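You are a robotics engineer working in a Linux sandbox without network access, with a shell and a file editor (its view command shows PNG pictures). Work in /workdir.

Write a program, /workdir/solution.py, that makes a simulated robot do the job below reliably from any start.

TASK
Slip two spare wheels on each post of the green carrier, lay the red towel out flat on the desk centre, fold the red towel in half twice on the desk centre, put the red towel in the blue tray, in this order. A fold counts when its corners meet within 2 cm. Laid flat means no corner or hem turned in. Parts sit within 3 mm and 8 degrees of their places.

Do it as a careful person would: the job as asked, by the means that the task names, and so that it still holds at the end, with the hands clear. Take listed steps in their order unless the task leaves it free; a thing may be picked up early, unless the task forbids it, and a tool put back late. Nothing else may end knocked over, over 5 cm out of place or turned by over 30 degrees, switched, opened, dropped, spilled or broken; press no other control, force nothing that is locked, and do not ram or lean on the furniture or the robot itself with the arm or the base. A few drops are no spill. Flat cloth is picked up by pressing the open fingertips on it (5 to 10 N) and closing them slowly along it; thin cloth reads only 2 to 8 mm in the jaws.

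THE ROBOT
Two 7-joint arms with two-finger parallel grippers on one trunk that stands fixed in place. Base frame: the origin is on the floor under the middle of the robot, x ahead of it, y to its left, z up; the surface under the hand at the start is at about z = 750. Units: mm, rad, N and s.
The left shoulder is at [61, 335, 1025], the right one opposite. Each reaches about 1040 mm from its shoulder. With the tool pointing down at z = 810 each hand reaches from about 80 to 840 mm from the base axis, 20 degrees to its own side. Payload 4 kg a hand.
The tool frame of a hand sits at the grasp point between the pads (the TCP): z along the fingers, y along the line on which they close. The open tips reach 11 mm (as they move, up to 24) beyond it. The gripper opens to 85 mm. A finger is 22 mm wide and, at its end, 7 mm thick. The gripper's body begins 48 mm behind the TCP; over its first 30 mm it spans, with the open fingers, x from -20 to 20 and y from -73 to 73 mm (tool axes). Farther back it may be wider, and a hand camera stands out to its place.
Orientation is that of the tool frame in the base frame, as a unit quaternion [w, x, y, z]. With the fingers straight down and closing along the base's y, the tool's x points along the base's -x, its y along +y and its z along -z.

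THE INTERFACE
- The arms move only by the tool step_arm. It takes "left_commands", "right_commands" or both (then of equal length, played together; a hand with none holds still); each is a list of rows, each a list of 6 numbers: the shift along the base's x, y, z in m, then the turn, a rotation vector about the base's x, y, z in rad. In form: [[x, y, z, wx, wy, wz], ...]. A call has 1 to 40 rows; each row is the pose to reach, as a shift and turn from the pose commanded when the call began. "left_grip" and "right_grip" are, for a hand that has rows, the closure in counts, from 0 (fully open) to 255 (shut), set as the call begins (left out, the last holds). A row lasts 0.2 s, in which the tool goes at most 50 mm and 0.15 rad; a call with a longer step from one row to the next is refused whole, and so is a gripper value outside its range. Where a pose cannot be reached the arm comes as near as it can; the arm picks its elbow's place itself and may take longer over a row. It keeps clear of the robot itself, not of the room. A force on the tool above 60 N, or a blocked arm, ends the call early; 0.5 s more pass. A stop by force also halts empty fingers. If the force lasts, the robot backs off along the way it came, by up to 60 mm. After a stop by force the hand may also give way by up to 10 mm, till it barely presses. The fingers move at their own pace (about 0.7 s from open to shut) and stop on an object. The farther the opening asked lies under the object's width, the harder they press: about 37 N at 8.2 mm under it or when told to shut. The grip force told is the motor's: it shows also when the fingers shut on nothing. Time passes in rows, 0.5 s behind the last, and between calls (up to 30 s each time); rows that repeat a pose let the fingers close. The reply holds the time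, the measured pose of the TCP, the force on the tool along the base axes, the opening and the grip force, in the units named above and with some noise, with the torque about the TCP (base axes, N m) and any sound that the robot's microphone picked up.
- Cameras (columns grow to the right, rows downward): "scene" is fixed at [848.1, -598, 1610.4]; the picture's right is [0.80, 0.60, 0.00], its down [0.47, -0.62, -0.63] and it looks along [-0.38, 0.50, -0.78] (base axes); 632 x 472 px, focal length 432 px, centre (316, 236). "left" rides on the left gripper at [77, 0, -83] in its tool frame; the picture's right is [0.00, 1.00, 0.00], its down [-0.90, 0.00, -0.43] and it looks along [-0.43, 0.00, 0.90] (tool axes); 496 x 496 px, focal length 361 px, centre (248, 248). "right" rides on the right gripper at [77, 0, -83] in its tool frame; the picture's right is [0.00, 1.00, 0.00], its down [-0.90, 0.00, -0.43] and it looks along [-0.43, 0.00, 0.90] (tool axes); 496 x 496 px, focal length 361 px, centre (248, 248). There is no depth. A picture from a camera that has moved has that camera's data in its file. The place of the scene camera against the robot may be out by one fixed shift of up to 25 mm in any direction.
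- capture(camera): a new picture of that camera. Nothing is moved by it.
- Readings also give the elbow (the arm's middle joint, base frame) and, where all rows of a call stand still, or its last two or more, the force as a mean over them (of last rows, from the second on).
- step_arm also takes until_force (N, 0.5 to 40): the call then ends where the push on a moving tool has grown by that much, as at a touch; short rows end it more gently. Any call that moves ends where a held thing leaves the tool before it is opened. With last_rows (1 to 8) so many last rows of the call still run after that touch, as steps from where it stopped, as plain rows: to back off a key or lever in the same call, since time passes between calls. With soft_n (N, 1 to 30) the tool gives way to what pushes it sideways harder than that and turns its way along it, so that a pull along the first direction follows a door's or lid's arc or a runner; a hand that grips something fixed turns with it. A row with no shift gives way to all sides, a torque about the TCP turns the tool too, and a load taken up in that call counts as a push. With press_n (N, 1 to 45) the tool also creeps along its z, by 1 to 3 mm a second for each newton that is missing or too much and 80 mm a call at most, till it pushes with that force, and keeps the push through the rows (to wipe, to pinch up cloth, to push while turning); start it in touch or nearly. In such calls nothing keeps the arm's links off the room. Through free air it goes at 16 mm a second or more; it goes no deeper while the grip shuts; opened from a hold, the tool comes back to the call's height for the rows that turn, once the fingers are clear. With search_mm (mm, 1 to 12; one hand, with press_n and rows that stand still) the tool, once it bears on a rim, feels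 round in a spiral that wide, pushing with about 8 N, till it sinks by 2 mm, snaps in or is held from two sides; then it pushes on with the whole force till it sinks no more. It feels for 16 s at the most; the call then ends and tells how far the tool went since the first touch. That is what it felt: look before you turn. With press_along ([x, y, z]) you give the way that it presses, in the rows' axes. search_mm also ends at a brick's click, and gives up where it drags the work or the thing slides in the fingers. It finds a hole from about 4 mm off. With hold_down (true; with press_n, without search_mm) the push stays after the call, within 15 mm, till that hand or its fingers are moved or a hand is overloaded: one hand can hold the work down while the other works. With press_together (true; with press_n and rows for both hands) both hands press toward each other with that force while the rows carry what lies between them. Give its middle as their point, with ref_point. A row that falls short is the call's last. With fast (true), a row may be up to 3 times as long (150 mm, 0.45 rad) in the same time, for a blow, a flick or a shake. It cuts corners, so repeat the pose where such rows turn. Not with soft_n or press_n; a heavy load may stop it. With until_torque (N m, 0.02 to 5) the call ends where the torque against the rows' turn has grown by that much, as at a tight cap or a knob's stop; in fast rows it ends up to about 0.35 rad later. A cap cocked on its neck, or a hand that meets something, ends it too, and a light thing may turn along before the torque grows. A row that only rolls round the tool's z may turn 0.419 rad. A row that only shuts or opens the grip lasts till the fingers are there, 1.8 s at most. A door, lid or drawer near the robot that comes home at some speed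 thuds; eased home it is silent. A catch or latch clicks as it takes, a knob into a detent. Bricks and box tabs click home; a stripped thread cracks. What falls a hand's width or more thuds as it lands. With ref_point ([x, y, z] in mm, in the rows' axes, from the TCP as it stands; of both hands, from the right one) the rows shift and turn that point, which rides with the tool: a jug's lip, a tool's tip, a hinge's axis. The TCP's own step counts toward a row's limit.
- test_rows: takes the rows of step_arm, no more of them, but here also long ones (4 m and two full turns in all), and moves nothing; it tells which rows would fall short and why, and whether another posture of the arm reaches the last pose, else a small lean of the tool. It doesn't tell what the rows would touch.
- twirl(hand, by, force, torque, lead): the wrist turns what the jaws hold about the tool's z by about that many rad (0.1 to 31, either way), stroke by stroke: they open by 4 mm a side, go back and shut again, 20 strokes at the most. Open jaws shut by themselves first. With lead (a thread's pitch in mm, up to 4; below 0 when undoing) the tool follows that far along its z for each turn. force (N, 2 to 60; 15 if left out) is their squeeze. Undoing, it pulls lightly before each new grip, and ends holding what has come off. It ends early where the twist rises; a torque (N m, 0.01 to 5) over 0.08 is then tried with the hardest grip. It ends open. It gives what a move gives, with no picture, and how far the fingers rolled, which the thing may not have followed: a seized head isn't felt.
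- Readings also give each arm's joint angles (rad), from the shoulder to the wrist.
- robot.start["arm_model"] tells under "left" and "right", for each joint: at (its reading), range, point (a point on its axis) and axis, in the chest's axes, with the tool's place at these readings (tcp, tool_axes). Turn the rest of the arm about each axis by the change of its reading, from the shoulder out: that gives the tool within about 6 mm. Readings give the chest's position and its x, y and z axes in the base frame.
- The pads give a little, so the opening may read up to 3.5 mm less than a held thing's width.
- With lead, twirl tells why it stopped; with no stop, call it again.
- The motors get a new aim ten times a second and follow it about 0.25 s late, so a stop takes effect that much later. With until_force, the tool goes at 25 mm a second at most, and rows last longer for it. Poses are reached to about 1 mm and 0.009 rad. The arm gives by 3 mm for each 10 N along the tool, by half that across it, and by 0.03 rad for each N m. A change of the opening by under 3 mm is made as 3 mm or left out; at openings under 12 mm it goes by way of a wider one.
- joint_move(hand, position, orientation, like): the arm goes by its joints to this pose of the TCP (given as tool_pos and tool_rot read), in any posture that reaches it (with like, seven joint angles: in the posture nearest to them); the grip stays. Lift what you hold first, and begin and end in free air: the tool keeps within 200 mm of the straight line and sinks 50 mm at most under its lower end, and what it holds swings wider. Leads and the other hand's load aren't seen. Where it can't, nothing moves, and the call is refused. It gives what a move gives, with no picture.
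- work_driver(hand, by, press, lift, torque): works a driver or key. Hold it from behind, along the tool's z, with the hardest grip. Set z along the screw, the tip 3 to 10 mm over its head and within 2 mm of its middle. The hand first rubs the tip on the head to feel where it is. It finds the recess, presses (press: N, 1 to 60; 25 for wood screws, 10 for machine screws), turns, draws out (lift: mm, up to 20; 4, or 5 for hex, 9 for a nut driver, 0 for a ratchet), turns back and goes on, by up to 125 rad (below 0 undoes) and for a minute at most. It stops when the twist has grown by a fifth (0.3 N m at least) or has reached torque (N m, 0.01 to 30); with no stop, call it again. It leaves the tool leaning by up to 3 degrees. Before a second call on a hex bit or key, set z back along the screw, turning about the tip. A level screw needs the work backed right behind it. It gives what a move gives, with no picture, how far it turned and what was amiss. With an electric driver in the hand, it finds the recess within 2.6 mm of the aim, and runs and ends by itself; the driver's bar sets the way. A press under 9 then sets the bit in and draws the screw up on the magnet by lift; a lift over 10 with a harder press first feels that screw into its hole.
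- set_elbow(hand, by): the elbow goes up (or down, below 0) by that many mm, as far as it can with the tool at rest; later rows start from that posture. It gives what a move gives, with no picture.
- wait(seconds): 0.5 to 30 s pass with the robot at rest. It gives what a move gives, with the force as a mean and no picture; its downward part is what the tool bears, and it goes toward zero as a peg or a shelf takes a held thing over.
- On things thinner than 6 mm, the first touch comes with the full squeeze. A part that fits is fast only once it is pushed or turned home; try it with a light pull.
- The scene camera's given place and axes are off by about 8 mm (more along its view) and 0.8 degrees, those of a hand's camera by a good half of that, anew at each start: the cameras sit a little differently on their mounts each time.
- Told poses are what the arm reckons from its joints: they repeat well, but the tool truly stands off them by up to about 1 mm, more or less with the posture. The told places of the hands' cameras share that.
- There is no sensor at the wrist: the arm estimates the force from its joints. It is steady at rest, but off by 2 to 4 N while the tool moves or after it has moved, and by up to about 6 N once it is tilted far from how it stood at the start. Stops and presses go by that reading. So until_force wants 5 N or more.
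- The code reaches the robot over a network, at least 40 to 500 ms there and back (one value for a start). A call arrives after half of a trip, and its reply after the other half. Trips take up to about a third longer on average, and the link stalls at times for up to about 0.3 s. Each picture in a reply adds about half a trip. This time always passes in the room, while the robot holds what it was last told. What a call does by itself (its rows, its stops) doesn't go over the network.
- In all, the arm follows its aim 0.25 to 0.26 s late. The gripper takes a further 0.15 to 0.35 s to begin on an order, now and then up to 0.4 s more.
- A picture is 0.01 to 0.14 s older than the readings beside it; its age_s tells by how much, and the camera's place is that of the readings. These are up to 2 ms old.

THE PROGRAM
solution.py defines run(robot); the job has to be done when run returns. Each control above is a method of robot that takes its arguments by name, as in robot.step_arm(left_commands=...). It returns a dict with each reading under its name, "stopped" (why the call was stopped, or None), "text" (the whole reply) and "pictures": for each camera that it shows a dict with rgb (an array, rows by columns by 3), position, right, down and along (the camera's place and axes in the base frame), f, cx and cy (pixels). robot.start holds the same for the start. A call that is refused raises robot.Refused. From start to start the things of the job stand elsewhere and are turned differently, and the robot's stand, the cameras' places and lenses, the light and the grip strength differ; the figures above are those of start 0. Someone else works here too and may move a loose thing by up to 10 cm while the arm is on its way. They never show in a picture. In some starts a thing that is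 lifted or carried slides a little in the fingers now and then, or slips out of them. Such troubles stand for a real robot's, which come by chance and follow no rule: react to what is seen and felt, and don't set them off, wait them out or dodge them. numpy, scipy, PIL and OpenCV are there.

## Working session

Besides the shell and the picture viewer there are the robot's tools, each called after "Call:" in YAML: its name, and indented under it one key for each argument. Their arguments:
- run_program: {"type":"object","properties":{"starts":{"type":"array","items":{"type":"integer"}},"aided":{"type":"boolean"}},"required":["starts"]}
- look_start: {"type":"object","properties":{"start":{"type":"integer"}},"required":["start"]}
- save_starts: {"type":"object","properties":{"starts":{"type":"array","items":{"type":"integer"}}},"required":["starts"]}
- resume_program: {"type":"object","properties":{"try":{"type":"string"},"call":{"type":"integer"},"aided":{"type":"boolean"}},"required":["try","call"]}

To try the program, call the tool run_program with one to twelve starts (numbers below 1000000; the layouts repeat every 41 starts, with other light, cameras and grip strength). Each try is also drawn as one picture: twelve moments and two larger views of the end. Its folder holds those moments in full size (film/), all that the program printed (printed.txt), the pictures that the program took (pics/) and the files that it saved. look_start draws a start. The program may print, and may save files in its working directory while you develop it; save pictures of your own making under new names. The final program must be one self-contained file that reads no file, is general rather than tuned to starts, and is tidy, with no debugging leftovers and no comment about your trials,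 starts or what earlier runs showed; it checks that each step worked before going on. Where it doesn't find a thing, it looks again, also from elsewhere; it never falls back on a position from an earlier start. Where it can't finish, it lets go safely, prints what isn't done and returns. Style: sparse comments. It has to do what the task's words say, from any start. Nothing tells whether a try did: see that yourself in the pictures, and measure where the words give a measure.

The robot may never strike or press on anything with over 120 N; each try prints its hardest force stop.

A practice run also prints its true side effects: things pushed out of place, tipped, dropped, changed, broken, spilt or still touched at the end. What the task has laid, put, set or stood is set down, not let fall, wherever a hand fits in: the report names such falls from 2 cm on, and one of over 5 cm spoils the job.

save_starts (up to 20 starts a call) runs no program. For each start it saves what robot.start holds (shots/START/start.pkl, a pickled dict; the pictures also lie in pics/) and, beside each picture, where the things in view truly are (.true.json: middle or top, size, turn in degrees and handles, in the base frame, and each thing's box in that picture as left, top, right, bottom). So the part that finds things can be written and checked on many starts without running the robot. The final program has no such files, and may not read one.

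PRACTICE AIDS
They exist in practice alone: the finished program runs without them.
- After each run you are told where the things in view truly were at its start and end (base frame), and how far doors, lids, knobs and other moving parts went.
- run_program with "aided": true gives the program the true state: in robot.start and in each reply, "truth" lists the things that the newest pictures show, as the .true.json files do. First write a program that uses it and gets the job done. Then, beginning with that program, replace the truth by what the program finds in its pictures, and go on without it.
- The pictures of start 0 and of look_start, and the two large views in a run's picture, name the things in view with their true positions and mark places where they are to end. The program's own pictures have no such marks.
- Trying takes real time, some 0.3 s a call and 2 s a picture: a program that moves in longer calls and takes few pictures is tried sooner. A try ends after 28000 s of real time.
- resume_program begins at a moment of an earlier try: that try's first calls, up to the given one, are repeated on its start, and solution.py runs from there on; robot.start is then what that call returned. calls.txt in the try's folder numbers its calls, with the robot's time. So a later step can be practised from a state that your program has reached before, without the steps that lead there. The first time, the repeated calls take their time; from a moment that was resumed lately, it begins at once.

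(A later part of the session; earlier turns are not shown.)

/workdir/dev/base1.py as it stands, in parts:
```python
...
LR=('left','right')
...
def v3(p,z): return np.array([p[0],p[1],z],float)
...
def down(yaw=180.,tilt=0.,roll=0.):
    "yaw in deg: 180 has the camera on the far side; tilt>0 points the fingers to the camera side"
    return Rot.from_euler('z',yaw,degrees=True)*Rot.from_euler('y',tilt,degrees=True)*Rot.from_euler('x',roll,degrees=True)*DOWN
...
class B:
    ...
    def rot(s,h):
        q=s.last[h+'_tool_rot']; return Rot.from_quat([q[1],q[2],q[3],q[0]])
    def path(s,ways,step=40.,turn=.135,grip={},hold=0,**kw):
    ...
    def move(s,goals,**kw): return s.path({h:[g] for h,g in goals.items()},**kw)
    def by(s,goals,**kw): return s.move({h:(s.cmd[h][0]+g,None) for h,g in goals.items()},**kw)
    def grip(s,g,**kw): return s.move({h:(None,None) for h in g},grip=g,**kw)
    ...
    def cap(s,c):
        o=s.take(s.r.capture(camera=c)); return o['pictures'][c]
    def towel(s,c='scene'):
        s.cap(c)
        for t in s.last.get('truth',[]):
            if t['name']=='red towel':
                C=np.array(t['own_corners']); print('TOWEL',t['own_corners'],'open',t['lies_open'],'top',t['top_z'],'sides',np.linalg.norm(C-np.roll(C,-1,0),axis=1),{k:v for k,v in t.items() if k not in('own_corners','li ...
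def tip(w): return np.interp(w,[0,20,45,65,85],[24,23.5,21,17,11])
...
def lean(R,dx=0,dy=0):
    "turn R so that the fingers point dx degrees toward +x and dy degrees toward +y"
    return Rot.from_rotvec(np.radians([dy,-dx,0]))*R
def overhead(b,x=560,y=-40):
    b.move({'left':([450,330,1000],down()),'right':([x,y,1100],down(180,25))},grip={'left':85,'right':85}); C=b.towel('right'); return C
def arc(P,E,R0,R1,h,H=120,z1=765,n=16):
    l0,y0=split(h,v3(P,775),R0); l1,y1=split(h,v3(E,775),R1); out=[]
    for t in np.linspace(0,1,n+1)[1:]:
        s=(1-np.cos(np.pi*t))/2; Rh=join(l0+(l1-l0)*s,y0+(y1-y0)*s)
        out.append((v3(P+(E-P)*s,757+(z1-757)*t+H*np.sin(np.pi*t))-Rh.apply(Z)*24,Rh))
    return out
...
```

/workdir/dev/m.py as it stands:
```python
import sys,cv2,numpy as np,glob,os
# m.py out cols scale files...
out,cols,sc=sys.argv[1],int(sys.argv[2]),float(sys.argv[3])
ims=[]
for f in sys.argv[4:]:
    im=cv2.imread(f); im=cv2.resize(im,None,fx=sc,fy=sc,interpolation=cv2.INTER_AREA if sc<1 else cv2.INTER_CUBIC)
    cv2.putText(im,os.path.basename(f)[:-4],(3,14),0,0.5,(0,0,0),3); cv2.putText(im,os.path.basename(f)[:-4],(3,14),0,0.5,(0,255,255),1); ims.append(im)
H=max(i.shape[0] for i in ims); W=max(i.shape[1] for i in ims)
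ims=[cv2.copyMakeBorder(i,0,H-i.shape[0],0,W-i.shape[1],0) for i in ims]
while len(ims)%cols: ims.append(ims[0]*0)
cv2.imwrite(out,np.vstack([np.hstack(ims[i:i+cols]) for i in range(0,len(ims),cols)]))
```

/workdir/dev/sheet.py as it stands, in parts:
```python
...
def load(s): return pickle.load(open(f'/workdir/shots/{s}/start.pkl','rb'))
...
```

View /workdir/v/a.png

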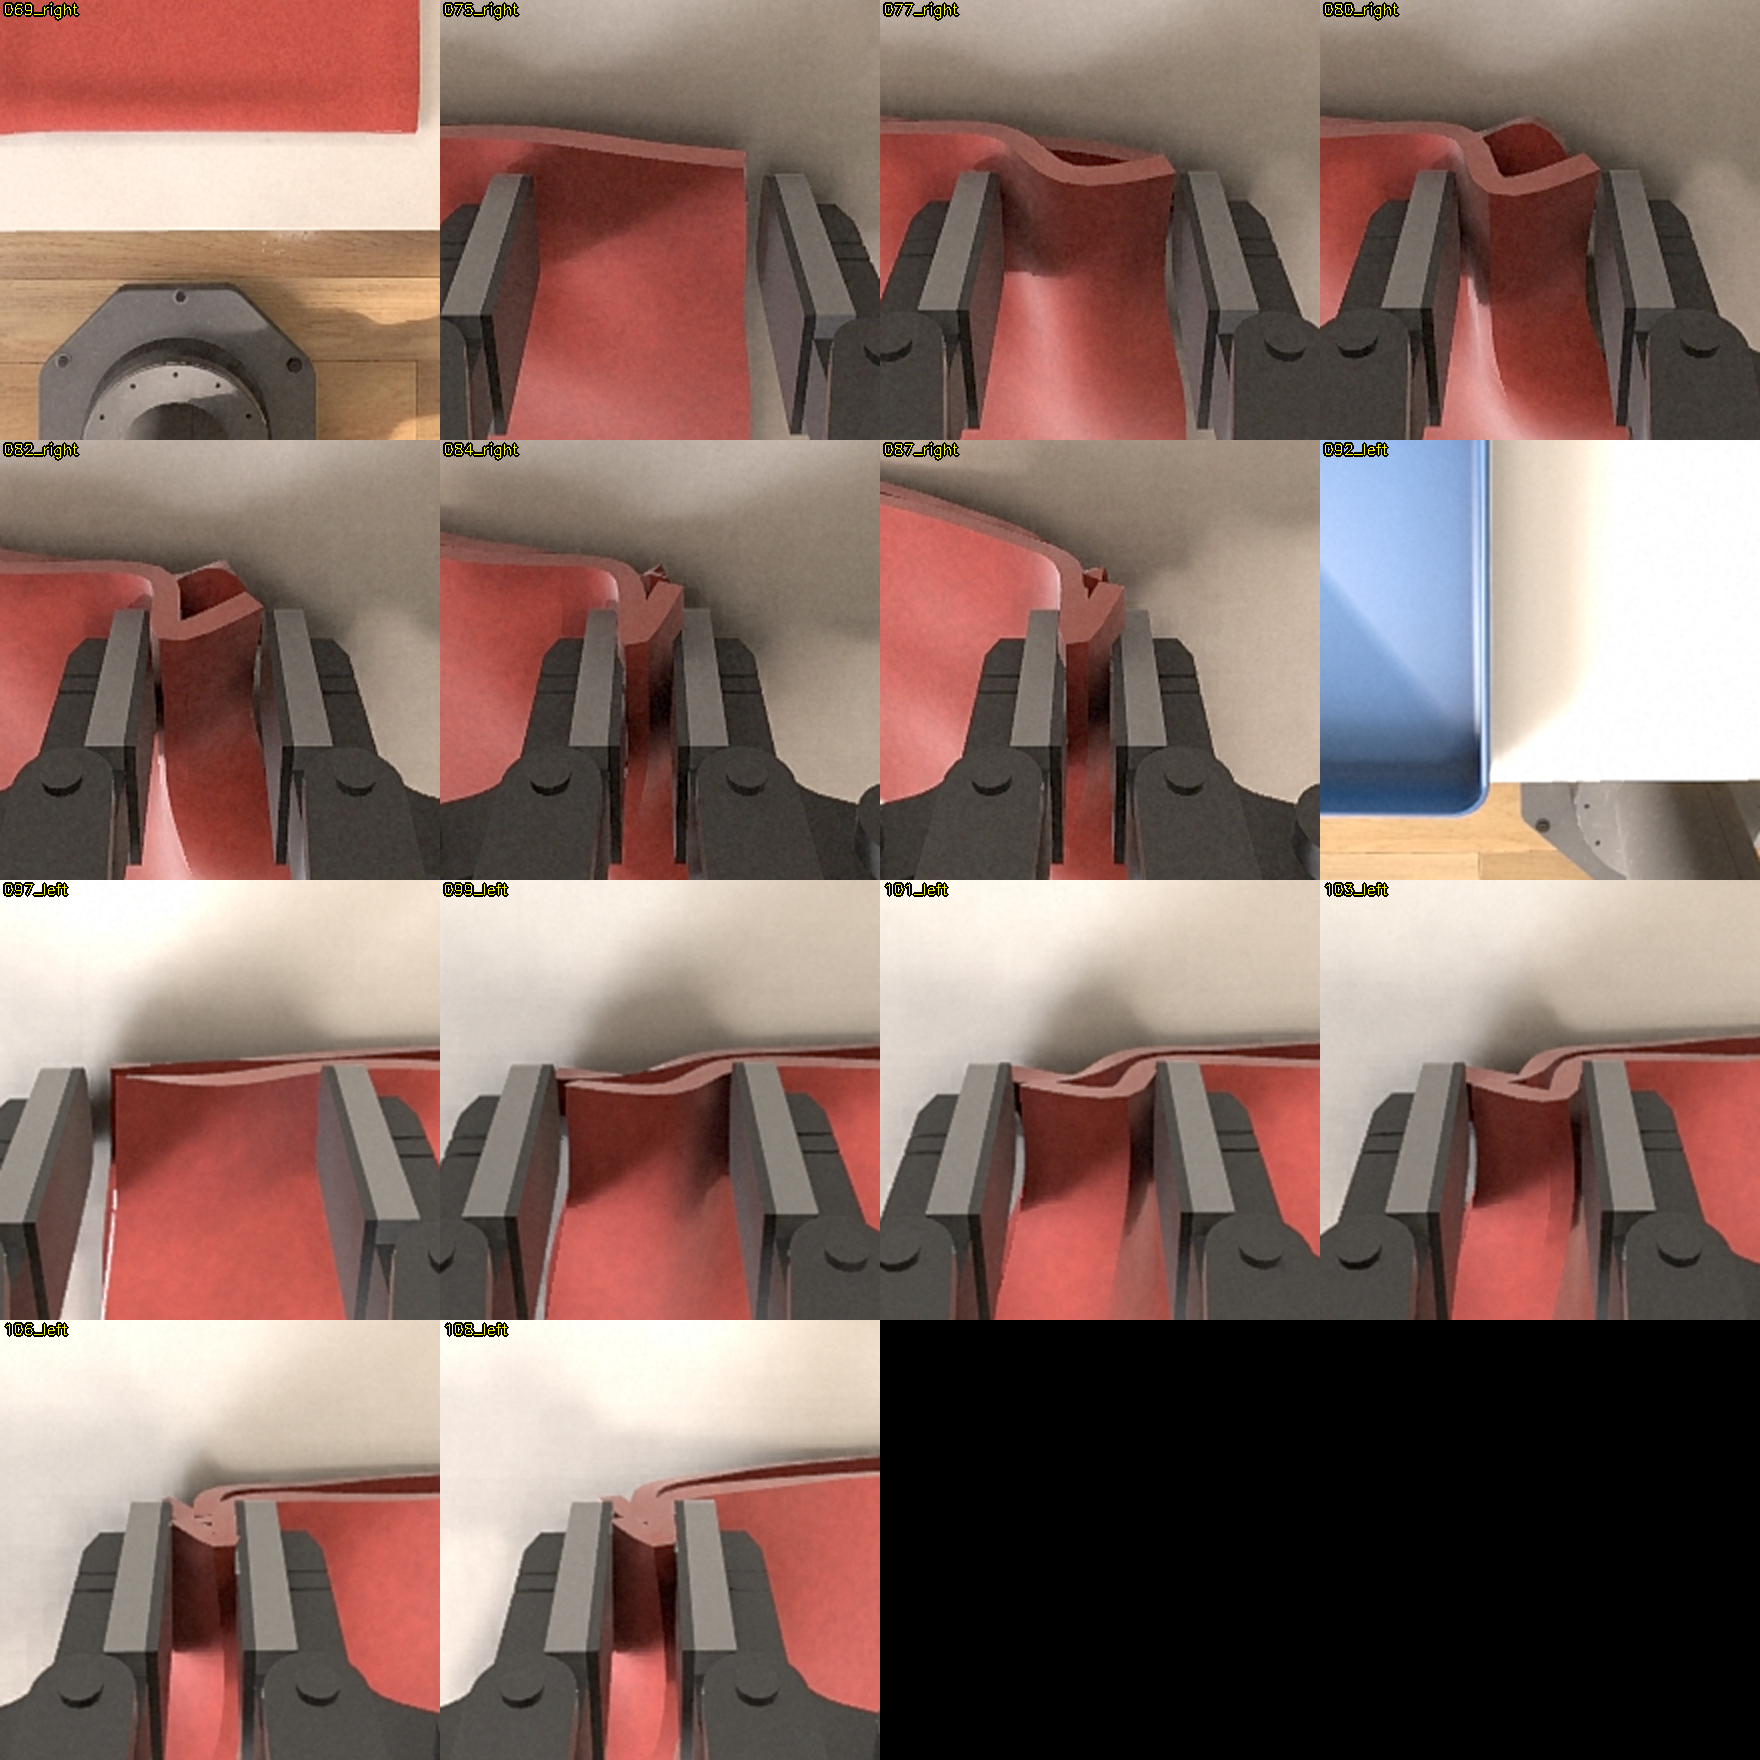

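```bash
cd /workdir && cat >> dev/base1.py <<'EOF'
def edge2(b,G,out,w=38,force=7.,steps=(30,22,15,0),thick=6.,z=750,high=45):
    ax=np.cross(v3(out,0),-Z)
    def pose(h,s): return Rot.from_rotvec(ax*np.arcsin(thick/(s+7)))*G[h][1]
    def tcp(p,R,zz): return v3(p,zz)-R.apply(Z)*tip(w)+Z*(11*abs(R.apply([1,0,0])[2])+(w/2+7)*abs(R.apply([0,1,0])[2]))
    b.move({h:(tcp(p,pose(h,w),z+high),pose(h,w)) for h,(p,R) in G.items()},grip={h:w for h in G})
    b.move({h:(tcp(p,pose(h,w),z+5),pose(h,w)) for h,(p,R) in G.items()},hold=1)
    b.move({h:(None,None) for h in G},press_n=force,hold=5,press_along=[0,0,-1])
    for s in steps: b.move({h:(None,pose(h,max(s,13))) for h in G},press_n=force,hold=2,press_along=[0,0,-1],grip={h:s for h in G})
EOF
cat > dev/e6.py <<'EOF'
def run(robot):
    b=B(robot)
    C=b.towel('right')
    x1=(C[0][0]+C[3][0])/2; y1=(C[0][1]+C[3][1])/2; x2=(C[1][0]+C[2][0])/2; y2=(C[1][1]+C[2][1])/2
    R={'left':down(180,38),'right':down(180,25)}
    P={'left':np.array([x1-158,y1-16]),'right':np.array([x1-8,y1-16])}
    edge2(b,{h:(P[h],R[h]) for h in LR},[0,1])
    b.towel('left'); b.cap('right')
    R={h:b.rot(h) for h in LR}
    R1={'left':down(180,38),'right':down(180,15)}
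    E={'left':np.array([x2-158,y2+40]),'right':np.array([x2-8,y2+40])}
    A={h:arc(P[h],E[h],R[h],R1[h],h,H=80,z1=778) for h in LR}
    b.path({h:A[h][:10] for h in LR},step=30); C=b.towel('left'); b.cap('right')
    y2=(C[1][1]+C[2][1])/2; x2=(C[1][0]+C[2][0])/2
    E={'left':np.array([x2-163,y2+28]),'right':np.array([x2-13,y2+28])}
    A={h:arc(P[h],E[h],R[h],R1[h],h,H=80,z1=778) for h in LR}
    b.path({h:A[h][10:] for h in LR},step=30); b.towel('right'); b.cap('left')
    b.grip({'left':40,'right':40}); b.towel('right'); b.cap('left')
    b.by({h:[0,-15,60] for h in LR})
    C=overhead(b,520)
EOF
cat dev/base1.py dev/e6.py > solution.py
```

```text
(no output)
```

Call:
resume_program:
  try: "runs/012_start2"
  call: 50
  aided: true

```text
start 2: the program ran to its end; ended at 108 s after 22 calls; force stops 0; side effects: none; picture: runs/021_start2/film.png
truly, at the start (base frame, mm): green wheel carrier middle [679.0, -324.0, 789.0], turned -80.0 degrees; white-rimmed spare wheel middle [535.0, -349.0, 768.0], turned 3.0 degrees; white-rimmed spare wheel middle [528.0, -427.0, 768.0], turned 77.0 degrees; white-rimmed spare wheel middle [598.0, -295.0, 768.0], turned -80.0 degrees; white-rimmed spare wheel middle [612.0, -378.0, 768.0], turned -80.0 degrees; red towel middle [638.0, 28.0, 769.0], its own corners [[626.0, 72.0, 753.0], [529.0, -14.0, 759.0], [742.0, -64.0, 753.0], [630.0, 166.0, 753.0]], 29% lying open; desk centre top [665.0, -40.0, 750.0], turned -90.0 degrees; pit tray top [595.0, 316.0, 754.0], turned -91.0 degrees; small plywood board middle [605.0, -337.0, 753.0], turned -80.0 degrees
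truly, at the end (base frame, mm): green wheel carrier middle [679.0, -324.0, 789.0], turned -80.0 degrees; white-rimmed spare wheel middle [535.0, -349.0, 768.0], turned 3.0 degrees; white-rimmed spare wheel middle [528.0, -427.0, 768.0], turned 77.0 degrees; white-rimmed spare wheel middle [598.0, -295.0, 768.0], turned -80.0 degrees; white-rimmed spare wheel middle [612.0, -378.0, 768.0], turned -80.0 degrees; red towel middle [619.0, -93.0, 764.0], its own corners [[713.0, -159.0, 773.0], [720.0, -138.0, 759.0], [715.0, -137.0, 753.0], [713.0, -143.0, 786.0]], 27% lying open; desk centre top [665.0, -40.0, 750.0], turned -90.0 degrees; pit tray top [595.0, 316.0, 754.0], turned -91.0 degrees; blue tray middle [595.0, 316.0, 765.0], turned -91.0 degrees; small screwdriver middle [835.0, 314.0, 758.0], turned 7.0 degrees; 3 mm silver hex key middle [812.0, 359.0, 751.0], turned -10.0 degrees
truly, parts that move: right suspension arm turns from 0 (shut) to 22 (open) degrees: -0 at the start, -0 to -0 on the way, -0 at the end
err 0.8  ('l', [540.6, 92.7, 821.4], [-2.4, 0.3, -0.2], 38.9) ('r', [694.8, 92.2, 823.3], [-3.8, 0.4, -2.0], 39.2)
move 2s clk 84.7 err 0.7  ('l', [541.0, 92.7, 781.7], [-1.9, 0.7, 0.4], 38.9) ('r', [695.1, 92.4, 782.1], [-1.2, 0.0, -2.1], 39.2)
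move 5s clk 86.6 err 4.7  ('l', [541.0, 92.4, 778.0], [-3.2, 1.0, 7.6], 38.9) ('r', [695.8, 92.9, 778.0], [-3.6, -0.5, 6.8], 40.0)
move 3s clk 87.9 err 1.9  ('l', [541.0, 94.0, 778.3], [-2.0, 1.9, 5.1], 31.0) ('r', [695.9, 94.6, 778.8], [-2.9, 0.7, 6.9], 30.2)
move 4s clk 89.7 err 1.9  ('l', [541.5, 94.1, 778.6], [-1.8, 2.2, 7.2], 23.8) ('r', [695.5, 96.3, 779.6], [-3.3, 2.6, 6.9], 24.8)
move 3s clk 91.0 err 0.7  ('l', [541.8, 93.8, 779.0], [-1.6, 2.3, 7.8], 20.5) ('r', [695.0, 96.7, 779.8], [-4.6, 2.5, 7.6], 19.1)
move 7s clk 92.8 err 2.9  ('l', [541.9, 91.0, 779.9], [-0.6, -0.1, 6.3], 11.5) ('r', [695.4, 96.0, 779.2], [-3.7, 2.4, 7.1], 13.0)
TOWEL [[713.0, 98.0, 767.0], [722.0, -157.0, 764.0], [718.0, -156.0, 753.0], [711.0, 98.0, 752.0]] open 0.49 top 774.0 sides [255.2  11.7 254.1  15.1] {'centre': [625.0, -24.0, 756.0]}
move 18s clk 96.9 err 10.7  ('l', [540.4, -55.6, 859.0], [-2.3, 0.9, 0.2], 8.3) ('r', [698.8, -61.4, 856.5], [-2.4, 0.5, -0.6], 13.0)
TOWEL [[715.0, -57.0, 843.0], [717.0, -155.0, 764.0], [713.0, -154.0, 753.0], [712.0, -53.0, 827.0]] open 0.29 top 849.0 sides [125.9  11.7 125.2  16.8] {'centre': [623.0, -69.0, 779.0]}
move 6s clk 99.4 err 8.3  ('l', [537.3, -126.0, 796.3], [-0.7, -0.5, 5.4], 8.6) ('r', [696.1, -130.2, 793.8], [-1.3, 1.0, 2.9], 13.0)
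TOWEL [[712.0, -125.0, 780.0], [719.0, -147.0, 761.0], [714.0, -147.0, 753.0], [707.0, -118.0, 766.0]] open 0.23 top 788.0 sides [29.9  9.4 32.5 16.4] {'centre': [620.0, -96.0, 764.0]}
move 7s clk 102.3 err 10.3  ('l', [537.7, -126.8, 797.1], [-1.3, 0.3, 0.5], 40.7) ('r', [695.2, -129.4, 791.3], [0.0, 0.4, 0.3], 40.7)
TOWEL [[713.0, -141.0, 786.0], [719.0, -137.0, 760.0], [713.0, -136.0, 753.0], [706.0, -106.0, 768.0]] open 0.25 top 803.0 sides [27.   9.3 34.3 40. ] {'centre': [619.0, -91.0, 765.0]}
move 3s clk 104.7 err 9.8  ('l', [536.6, -139.6, 851.7], [-1.4, 0.2, 0.5], 40.7) ('r', [695.7, -143.8, 851.7], [-1.1, 0.5, -1.4], 40.7)
move 2s clk 108.0 err 10.3  ('l', [448.9, 332.6, 995.1], [1.2, -1.0, 0.4], 84.2) ('r', [519.3, -42.9, 1090.1], [-1.6, 0.5, -0.7], 85.3)
TOWEL [[713.0, -159.0, 773.0], [720.0, -138.0, 759.0], [715.0, -137.0, 753.0], [713.0, -143.0, 786.0]] open 0.27 top 787.0 sides [26.2  7.9 33.6 20.6] {'centre': [619.0, -93.0, 764.0]}
```

```bash
cd /workdir && cat runs/021_start2/printed.txt | head -4 && python dev/m.py v/a.png 3 1 $(ls runs/021_start2/pics/*.png | tail -9); tail -1 runs/021_start2/calls.txt
```

```text
TOWEL [[711.0, 105.0, 759.0], [717.0, -168.0, 764.0], [713.0, -167.0, 753.0], [713.0, 107.0, 753.0]] open 0.52 top 767.0 sides [273.1  11.7 274.    6.6] {'centre': [623.0, -34.0, 756.0]}
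move 2s clk 83.5 err 0.8  ('l', [540.6, 92.7, 821.4], [-2.4, 0.3, -0.2], 38.9) ('r', [694.8, 92.2, 823.3], [-3.8, 0.4, -2.0], 39.2)
move 2s clk 84.7 err 0.7  ('l', [541.0, 92.7, 781.7], [-1.9, 0.7, 0.4], 38.9) ('r', [695.1, 92.4, 782.1], [-1.2, 0.0, -2.1], 39.2)
move 5s clk 86.6 err 4.7  ('l', [541.0, 92.4, 778.0], [-3.2, 1.0, 7.6], 38.9) ('r', [695.8, 92.9, 778.0], [-3.6, -0.5, 6.8], 40.0)
72 108.2 s capture
```

View /workdir/v/a.png

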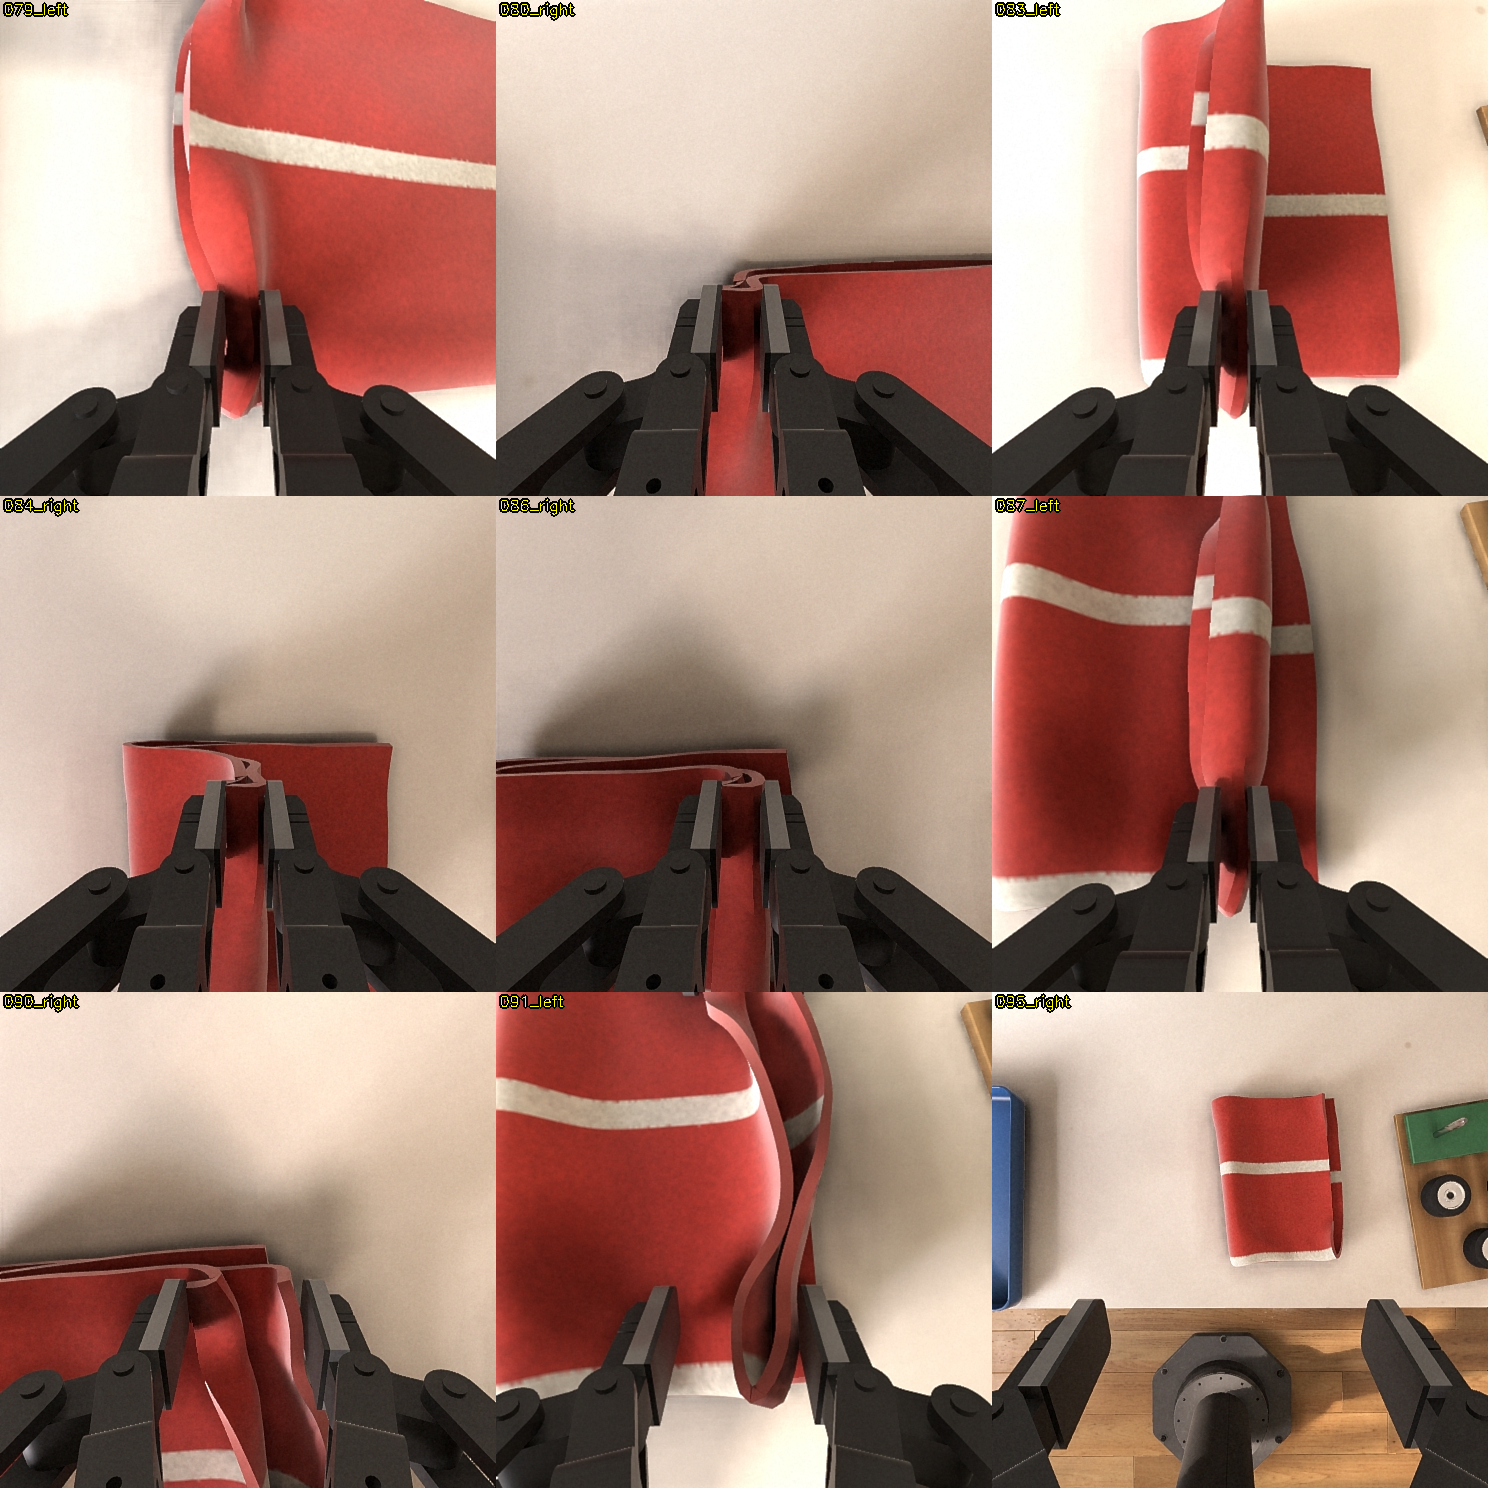

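```bash
cd /workdir && cat > dev/e11.py <<'EOF'
def run(robot):
    b=B(robot)
    C=b.towel('right')
    h='left'; T=np.array([595.,316])
    S=np.array([620.,-17.])
    b.move({'right':([560,-260,900],down(270,55)),h:(v3(S,900),down())})
    P=S-[0,24]
    edge2(b,{h:(P,down(180,0))},[0,1],w=56,steps=(44,32,22,0),thick=10,high=60)
    b.towel('right'); b.cap('left')
    def at(p,z,l): 
        Q=lean(down(),0,-l); return (v3(p,750+z)-24*Q.apply(Z),Q)
    def go(*w,**k): b.path({h:[at(*q) for q in w]},**k)
    go((P+[0,30],60,25),(P+[0,60],170,40),step=25); b.towel('right'); b.cap('scene')
    go((T+[0,-75],175,45),step=30); b.towel('scene')
    go((T+[0,-70],130,45),(T+[0,-30],95,45),(T+[0,20],50,40),(T+[0,45],25,35),step=15,hold=2); b.towel('left')
    b.grip({h:35}); b.towel('left')
    b.by({h:[0,20,60]})
    b.move({h:(v3(T-[80,0],1050),down(180,25))},grip={h:85}); b.towel('left')
EOF
cat dev/base1.py dev/e11.py > solution.py
```

```text
(no output)
```

Call:
resume_program:
  try: "runs/021_start2"
  call: 72
  aided: true

```text
start 2: the program ran to its end; ended at 141 s after 23 calls; force stops 0; side effects: none; picture: runs/022_start2/film.png
truly, at the start (base frame, mm): green wheel carrier middle [679.0, -324.0, 789.0], turned -80.0 degrees; white-rimmed spare wheel middle [535.0, -349.0, 768.0], turned 3.0 degrees; white-rimmed spare wheel middle [528.0, -427.0, 768.0], turned 77.0 degrees; white-rimmed spare wheel middle [598.0, -295.0, 768.0], turned -80.0 degrees; white-rimmed spare wheel middle [612.0, -378.0, 768.0], turned -80.0 degrees; red towel middle [638.0, 28.0, 769.0], its own corners [[626.0, 72.0, 753.0], [529.0, -14.0, 759.0], [742.0, -64.0, 753.0], [630.0, 166.0, 753.0]], 29% lying open; desk centre top [665.0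, -40.0, 750.0], turned -90.0 degrees; pit tray top [595.0, 316.0, 754.0], turned -91.0 degrees; small plywood board middle [605.0, -337.0, 753.0], turned -80.0 degrees
truly, at the end (base frame, mm): green wheel carrier middle [679.0, -324.0, 789.0], turned -80.0 degrees; white-rimmed spare wheel middle [535.0, -349.0, 768.0], turned 3.0 degrees; white-rimmed spare wheel middle [528.0, -427.0, 768.0], turned 77.0 degrees; white-rimmed spare wheel middle [598.0, -295.0, 768.0], turned -80.0 degrees; white-rimmed spare wheel middle [612.0, -378.0, 768.0], turned -80.0 degrees; red towel middle [592.0, 328.0, 769.0], its own corners [[684.0, 260.0, 778.0], [686.0, 271.0, 763.0], [685.0, 278.0, 757.0], [686.0, 281.0, 791.0]], 26% lying open; desk centre top [665.0, -40.0, 750.0], turned -90.0 degrees; pit tray top [595.0, 316.0, 754.0], turned -91.0 degrees; small plywood board middle [605.0, -337.0, 753.0], turned -80.0 degrees; blue tray middle [595.0, 316.0, 765.0], turned -91.0 degrees; hub carrier middle [768.0, -464.0, 766.0], turned -70.0 degrees; drive shaft middle [828.0, -390.0, 753.0], turned -94.0 degrees; hub carrier middle [767.0, -512.0, 766.0], turned -120.0 degrees; model shock absorber middle [766.0, -565.0, 757.0], turned -90.0 degrees; small screwdriver middle [835.0, 314.0, 758.0], turned 7.0 degrees; gearbox cover middle [938.0, -182.0, 761.0], turned 176.0 degrees
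truly, parts that move: right suspension arm turns from 0 (shut) to 22 (open) degrees: -0 at the start, -0 to -0 on the way, -0 at the end
TOWEL [[713.0, -159.0, 773.0], [720.0, -138.0, 759.0], [715.0, -137.0, 753.0], [713.0, -143.0, 786.0]] open 0.27 top 787.0 sides [26.2  7.9 33.6 20.6] {'centre': [619.0, -93.0, 764.0]}
move 3s clk 114.0 err 1.6  ('r', [560.0, -260.4, 899.6], [0.9, 1.2, -0.3], 85.3) ('l', [621.1, -16.7, 901.1], [0.3, -0.5, 0.0], 84.2)
move 2s clk 116.5 err 0.9  ('l', [620.7, -38.0, 834.7], [0.1, 0.9, 0.5], 55.4)
move 2s clk 117.8 err 1.4  ('l', [620.6, -38.3, 780.3], [1.3, 0.9, 1.7], 55.4)
move 4s clk 119.7 err 2.9  ('l', [621.2, -38.7, 776.6], [0.3, 2.0, 6.3], 56.2)
move 3s clk 121.1 err 2.4  ('l', [621.3, -40.6, 778.1], [1.3, -0.1, 5.4], 44.6)
move 3s clk 122.3 err 1.4  ('l', [621.9, -41.6, 778.8], [0.1, 0.3, 6.3], 31.7)
move 4s clk 123.8 err 2.0  ('l', [622.0, -39.7, 778.3], [-0.7, 1.3, 7.5], 25.6)
move 5s clk 125.2 err 1.1  ('l', [622.9, -39.2, 778.8], [-0.8, 0.6, 6.8], 11.5)
TOWEL [[714.0, -151.0, 773.0], [721.0, -129.0, 759.0], [716.0, -129.0, 753.0], [713.0, -134.0, 787.0]] open 0.25 top 794.0 sides [27.   7.8 34.5 22. ] {'centre': [620.0, -83.0, 764.0]}
move 8s clk 128.1 err 7.2  ('l', [617.0, 35.3, 931.9], [-0.2, -1.4, -2.9], 10.1)
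TOWEL [[687.0, 7.0, 809.0], [678.0, 22.0, 802.0], [655.0, 40.0, 791.0], [697.0, 1.0, 833.0]] open 0.15 top 946.0 sides [18.8 31.2 71.1 26.7] {'centre': [617.0, 19.0, 873.0]}
move 8s clk 130.9 err 6.9  ('l', [591.9, 258.9, 935.9], [-0.8, -1.6, -2.4], 10.1)
TOWEL [[665.0, 224.0, 816.0], [656.0, 237.0, 808.0], [627.0, 258.0, 795.0], [672.0, 219.0, 839.0]] open 0.15 top 950.0 sides [17.7 38.1 74.  24.6] {'centre': [592.0, 240.0, 878.0]}
move 12s clk 135.5 err 5.9  ('l', [593.2, 375.1, 789.1], [-0.9, -3.0, 1.4], 10.1)
TOWEL [[684.0, 260.0, 778.0], [686.0, 271.0, 763.0], [685.0, 278.0, 757.0], [685.0, 279.0, 791.0]] open 0.25 top 802.0 sides [18.7  9.3 34.  23. ] {'centre': [592.0, 328.0, 770.0]}
move 4s clk 137.2 err 7.3  ('l', [592.2, 375.5, 788.0], [-0.3, -1.4, -1.6], 37.1)
TOWEL [[684.0, 260.0, 778.0], [686.0, 271.0, 763.0], [685.0, 278.0, 757.0], [686.0, 280.0, 791.0]] open 0.25 top 800.0 sides [18.7  9.3 34.1 23.9] {'centre': [592.0, 328.0, 770.0]}
move 2s clk 138.7 err 7.0  ('l', [592.6, 395.5, 848.1], [-1.5, -0.3, -1.5], 37.1)
move 2s clk 140.7 err 6.2  ('l', [513.0, 316.7, 1044.2], [-1.4, -2.1, -0.7], 84.2)
TOWEL [[684.0, 260.0, 778.0], [686.0, 271.0, 763.0], [685.0, 278.0, 757.0], [686.0, 281.0, 791.0]] open 0.26 top 795.0 sides [18.7  9.3 34.1 24.8] {'centre': [592.0, 328.0, 769.0]}
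```

```bash
cd /workdir && cat runs/022_start2/printed.txt | head -4 && python dev/m.py v/a.png 3 1 $(ls runs/022_start2/pics/*.png | tail -8); tail -1 runs/022_start2/calls.txt
```

```text
TOWEL [[713.0, -159.0, 773.0], [720.0, -138.0, 759.0], [715.0, -137.0, 753.0], [713.0, -143.0, 786.0]] open 0.27 top 787.0 sides [26.2  7.9 33.6 20.6] {'centre': [619.0, -93.0, 764.0]}
move 3s clk 114.0 err 1.6  ('r', [560.0, -260.4, 899.6], [0.9, 1.2, -0.3], 85.3) ('l', [621.1, -16.7, 901.1], [0.3, -0.5, 0.0], 84.2)
move 2s clk 116.5 err 0.9  ('l', [620.7, -38.0, 834.7], [0.1, 0.9, 0.5], 55.4)
move 2s clk 117.8 err 1.4  ('l', [620.6, -38.3, 780.3], [1.3, 0.9, 1.7], 55.4)
95 140.9 s capture
```

View /workdir/v/a.png

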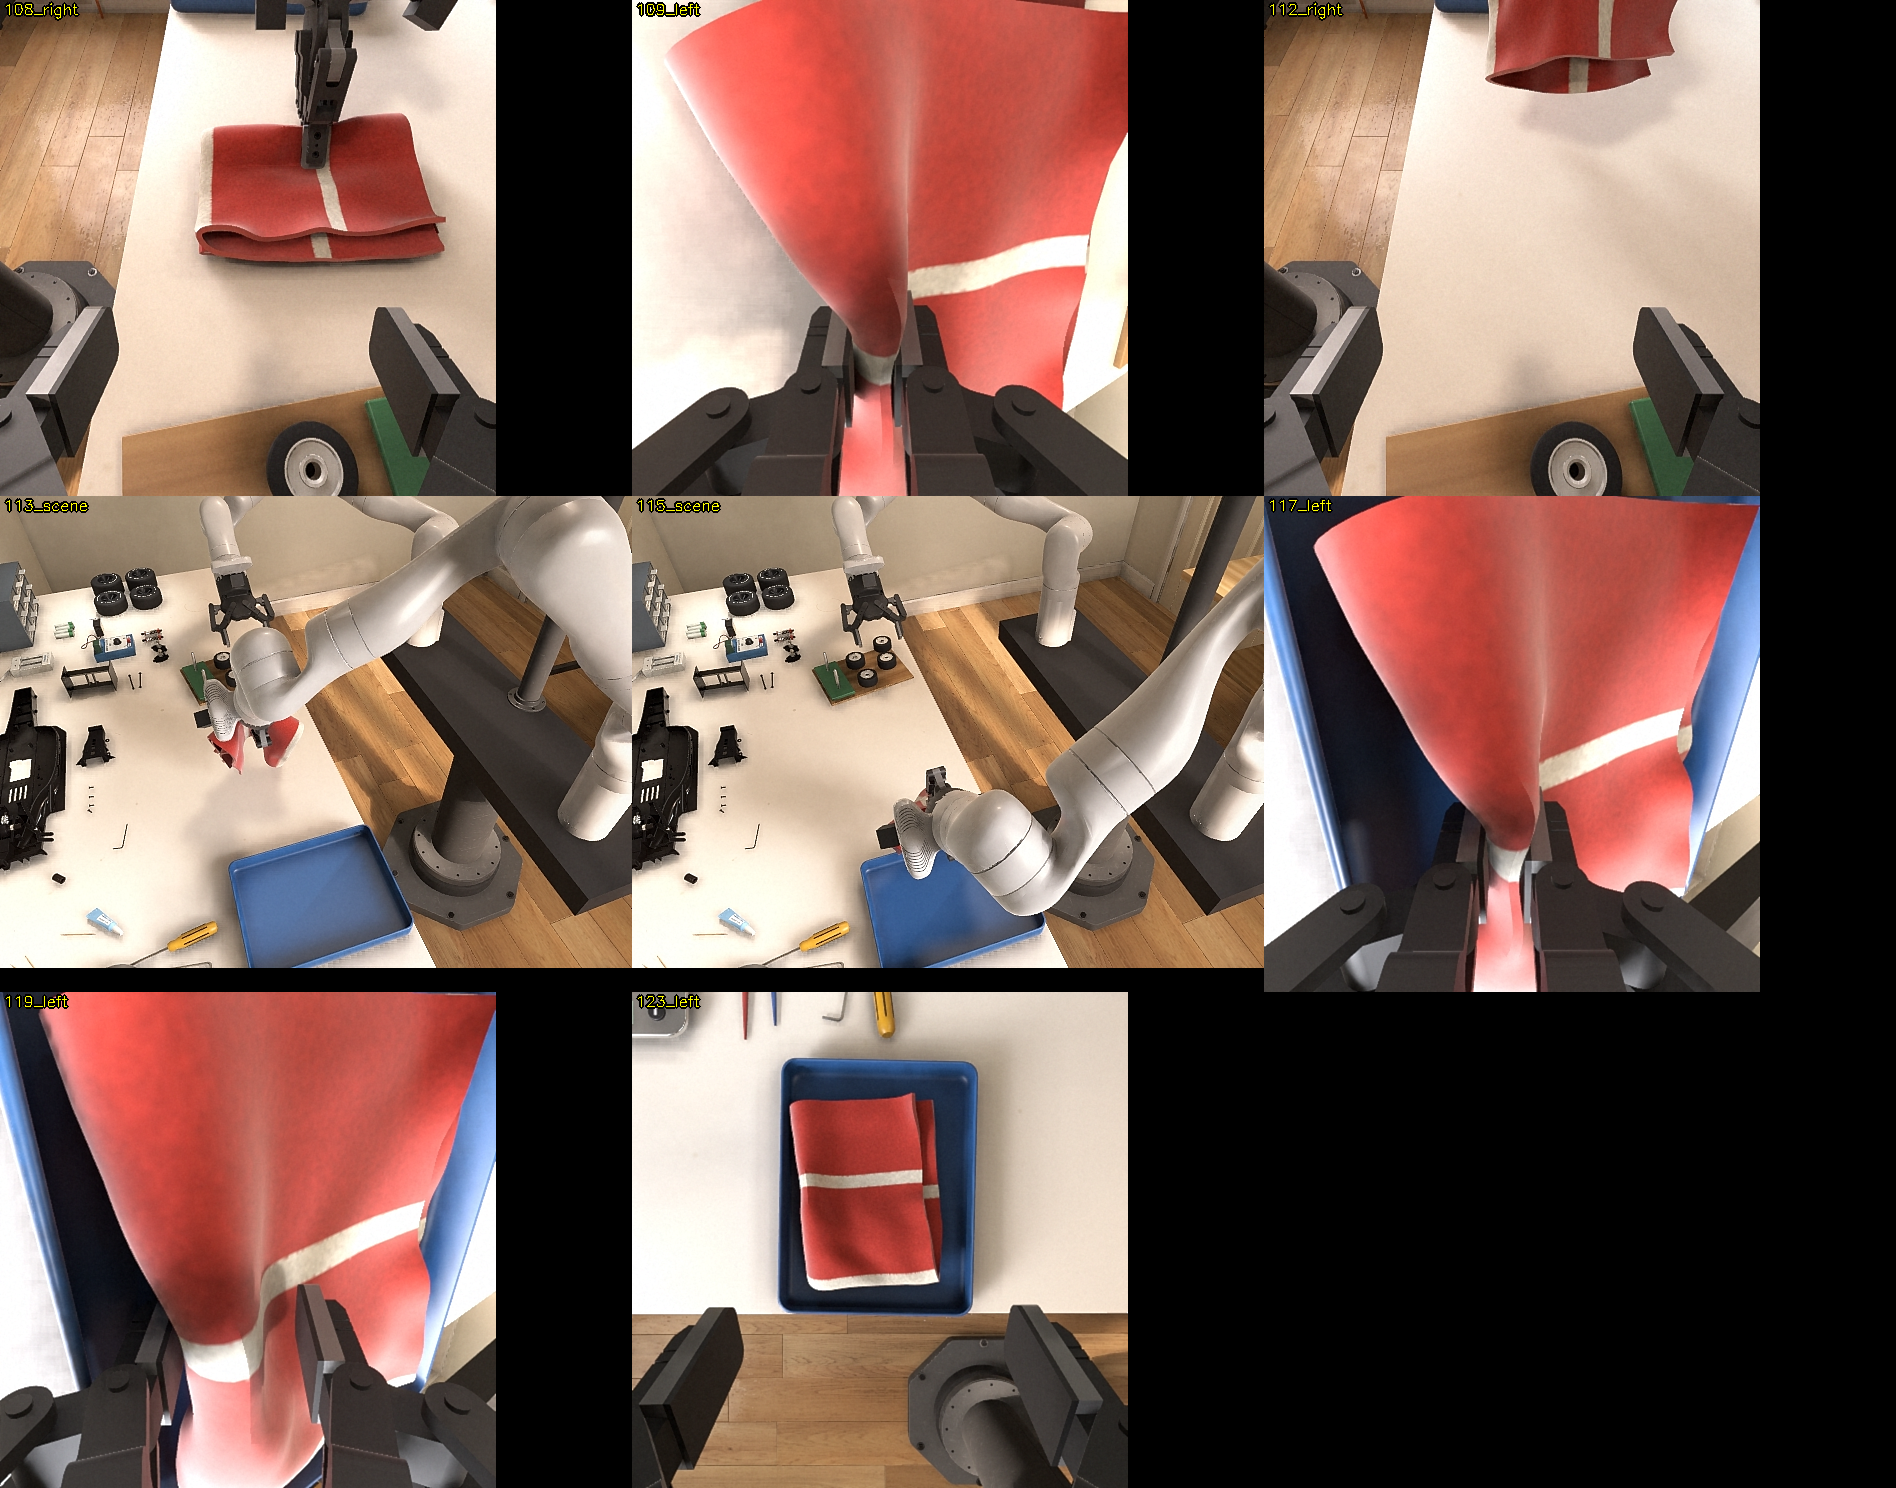

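```bash
cd /workdir && cat > dev/heaps.py <<'EOF'
import pickle,json,sys,cv2,numpy as np
out=[]
for s in map(int,sys.argv[2:]):
    st=pickle.load(open(f'shots/{s}/start.pkl','rb')); best=None
    for c in ('left','right','scene'):
        T=json.load(open(f'shots/{s}/pics/000_{c}.true.json'))['things']
        for t in T:
            if t['name']=='red towel': tw=t; best=best or c
    c=best; p=st['pictures'][c]; M=np.array(tw['centre'][:2])
    n=300; g=(np.arange(n)-n/2)*1.3
    X,Y=np.meshgrid(M[0]-g,M[1]-g,indexing='ij'); P=np.stack([X,Y,X*0+758],-1)-p['position']
    z=P@np.array(p['along']); u=p['cx']+p['f']*(P@np.array(p['right']))/z; v=p['cy']+p['f']*(P@np.array(p['down']))/z
    im=cv2.remap(np.array(p['rgb'])[...,::-1].copy(),u.astype('f'),v.astype('f'),cv2.INTER_CUBIC)
    for i,k in enumerate(tw['own_corners']):
        q=(int(n/2-(k[1]-M[1])/1.3),int(n/2-(k[0]-M[0])/1.3)); cv2.circle(im,q,3,(0,255,0) if k[2]<762 else (255,255,0),-1); cv2.putText(im,str(i),(q[0]+4,q[1]),0,.45,(255,0,0),1)
    cv2.putText(im,f'{s} {c}',(3,14),0,.5,(0,0,0),2); out.append(im)
while len(out)%6: out.append(out[0]*0)
cv2.imwrite(sys.argv[1],np.vstack([np.hstack(out[i:i+6]) for i in range(0,len(out),6)]))
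EOF
python dev/heaps.py v/a.png $(seq 0 35)
```

```text
(no output)
```

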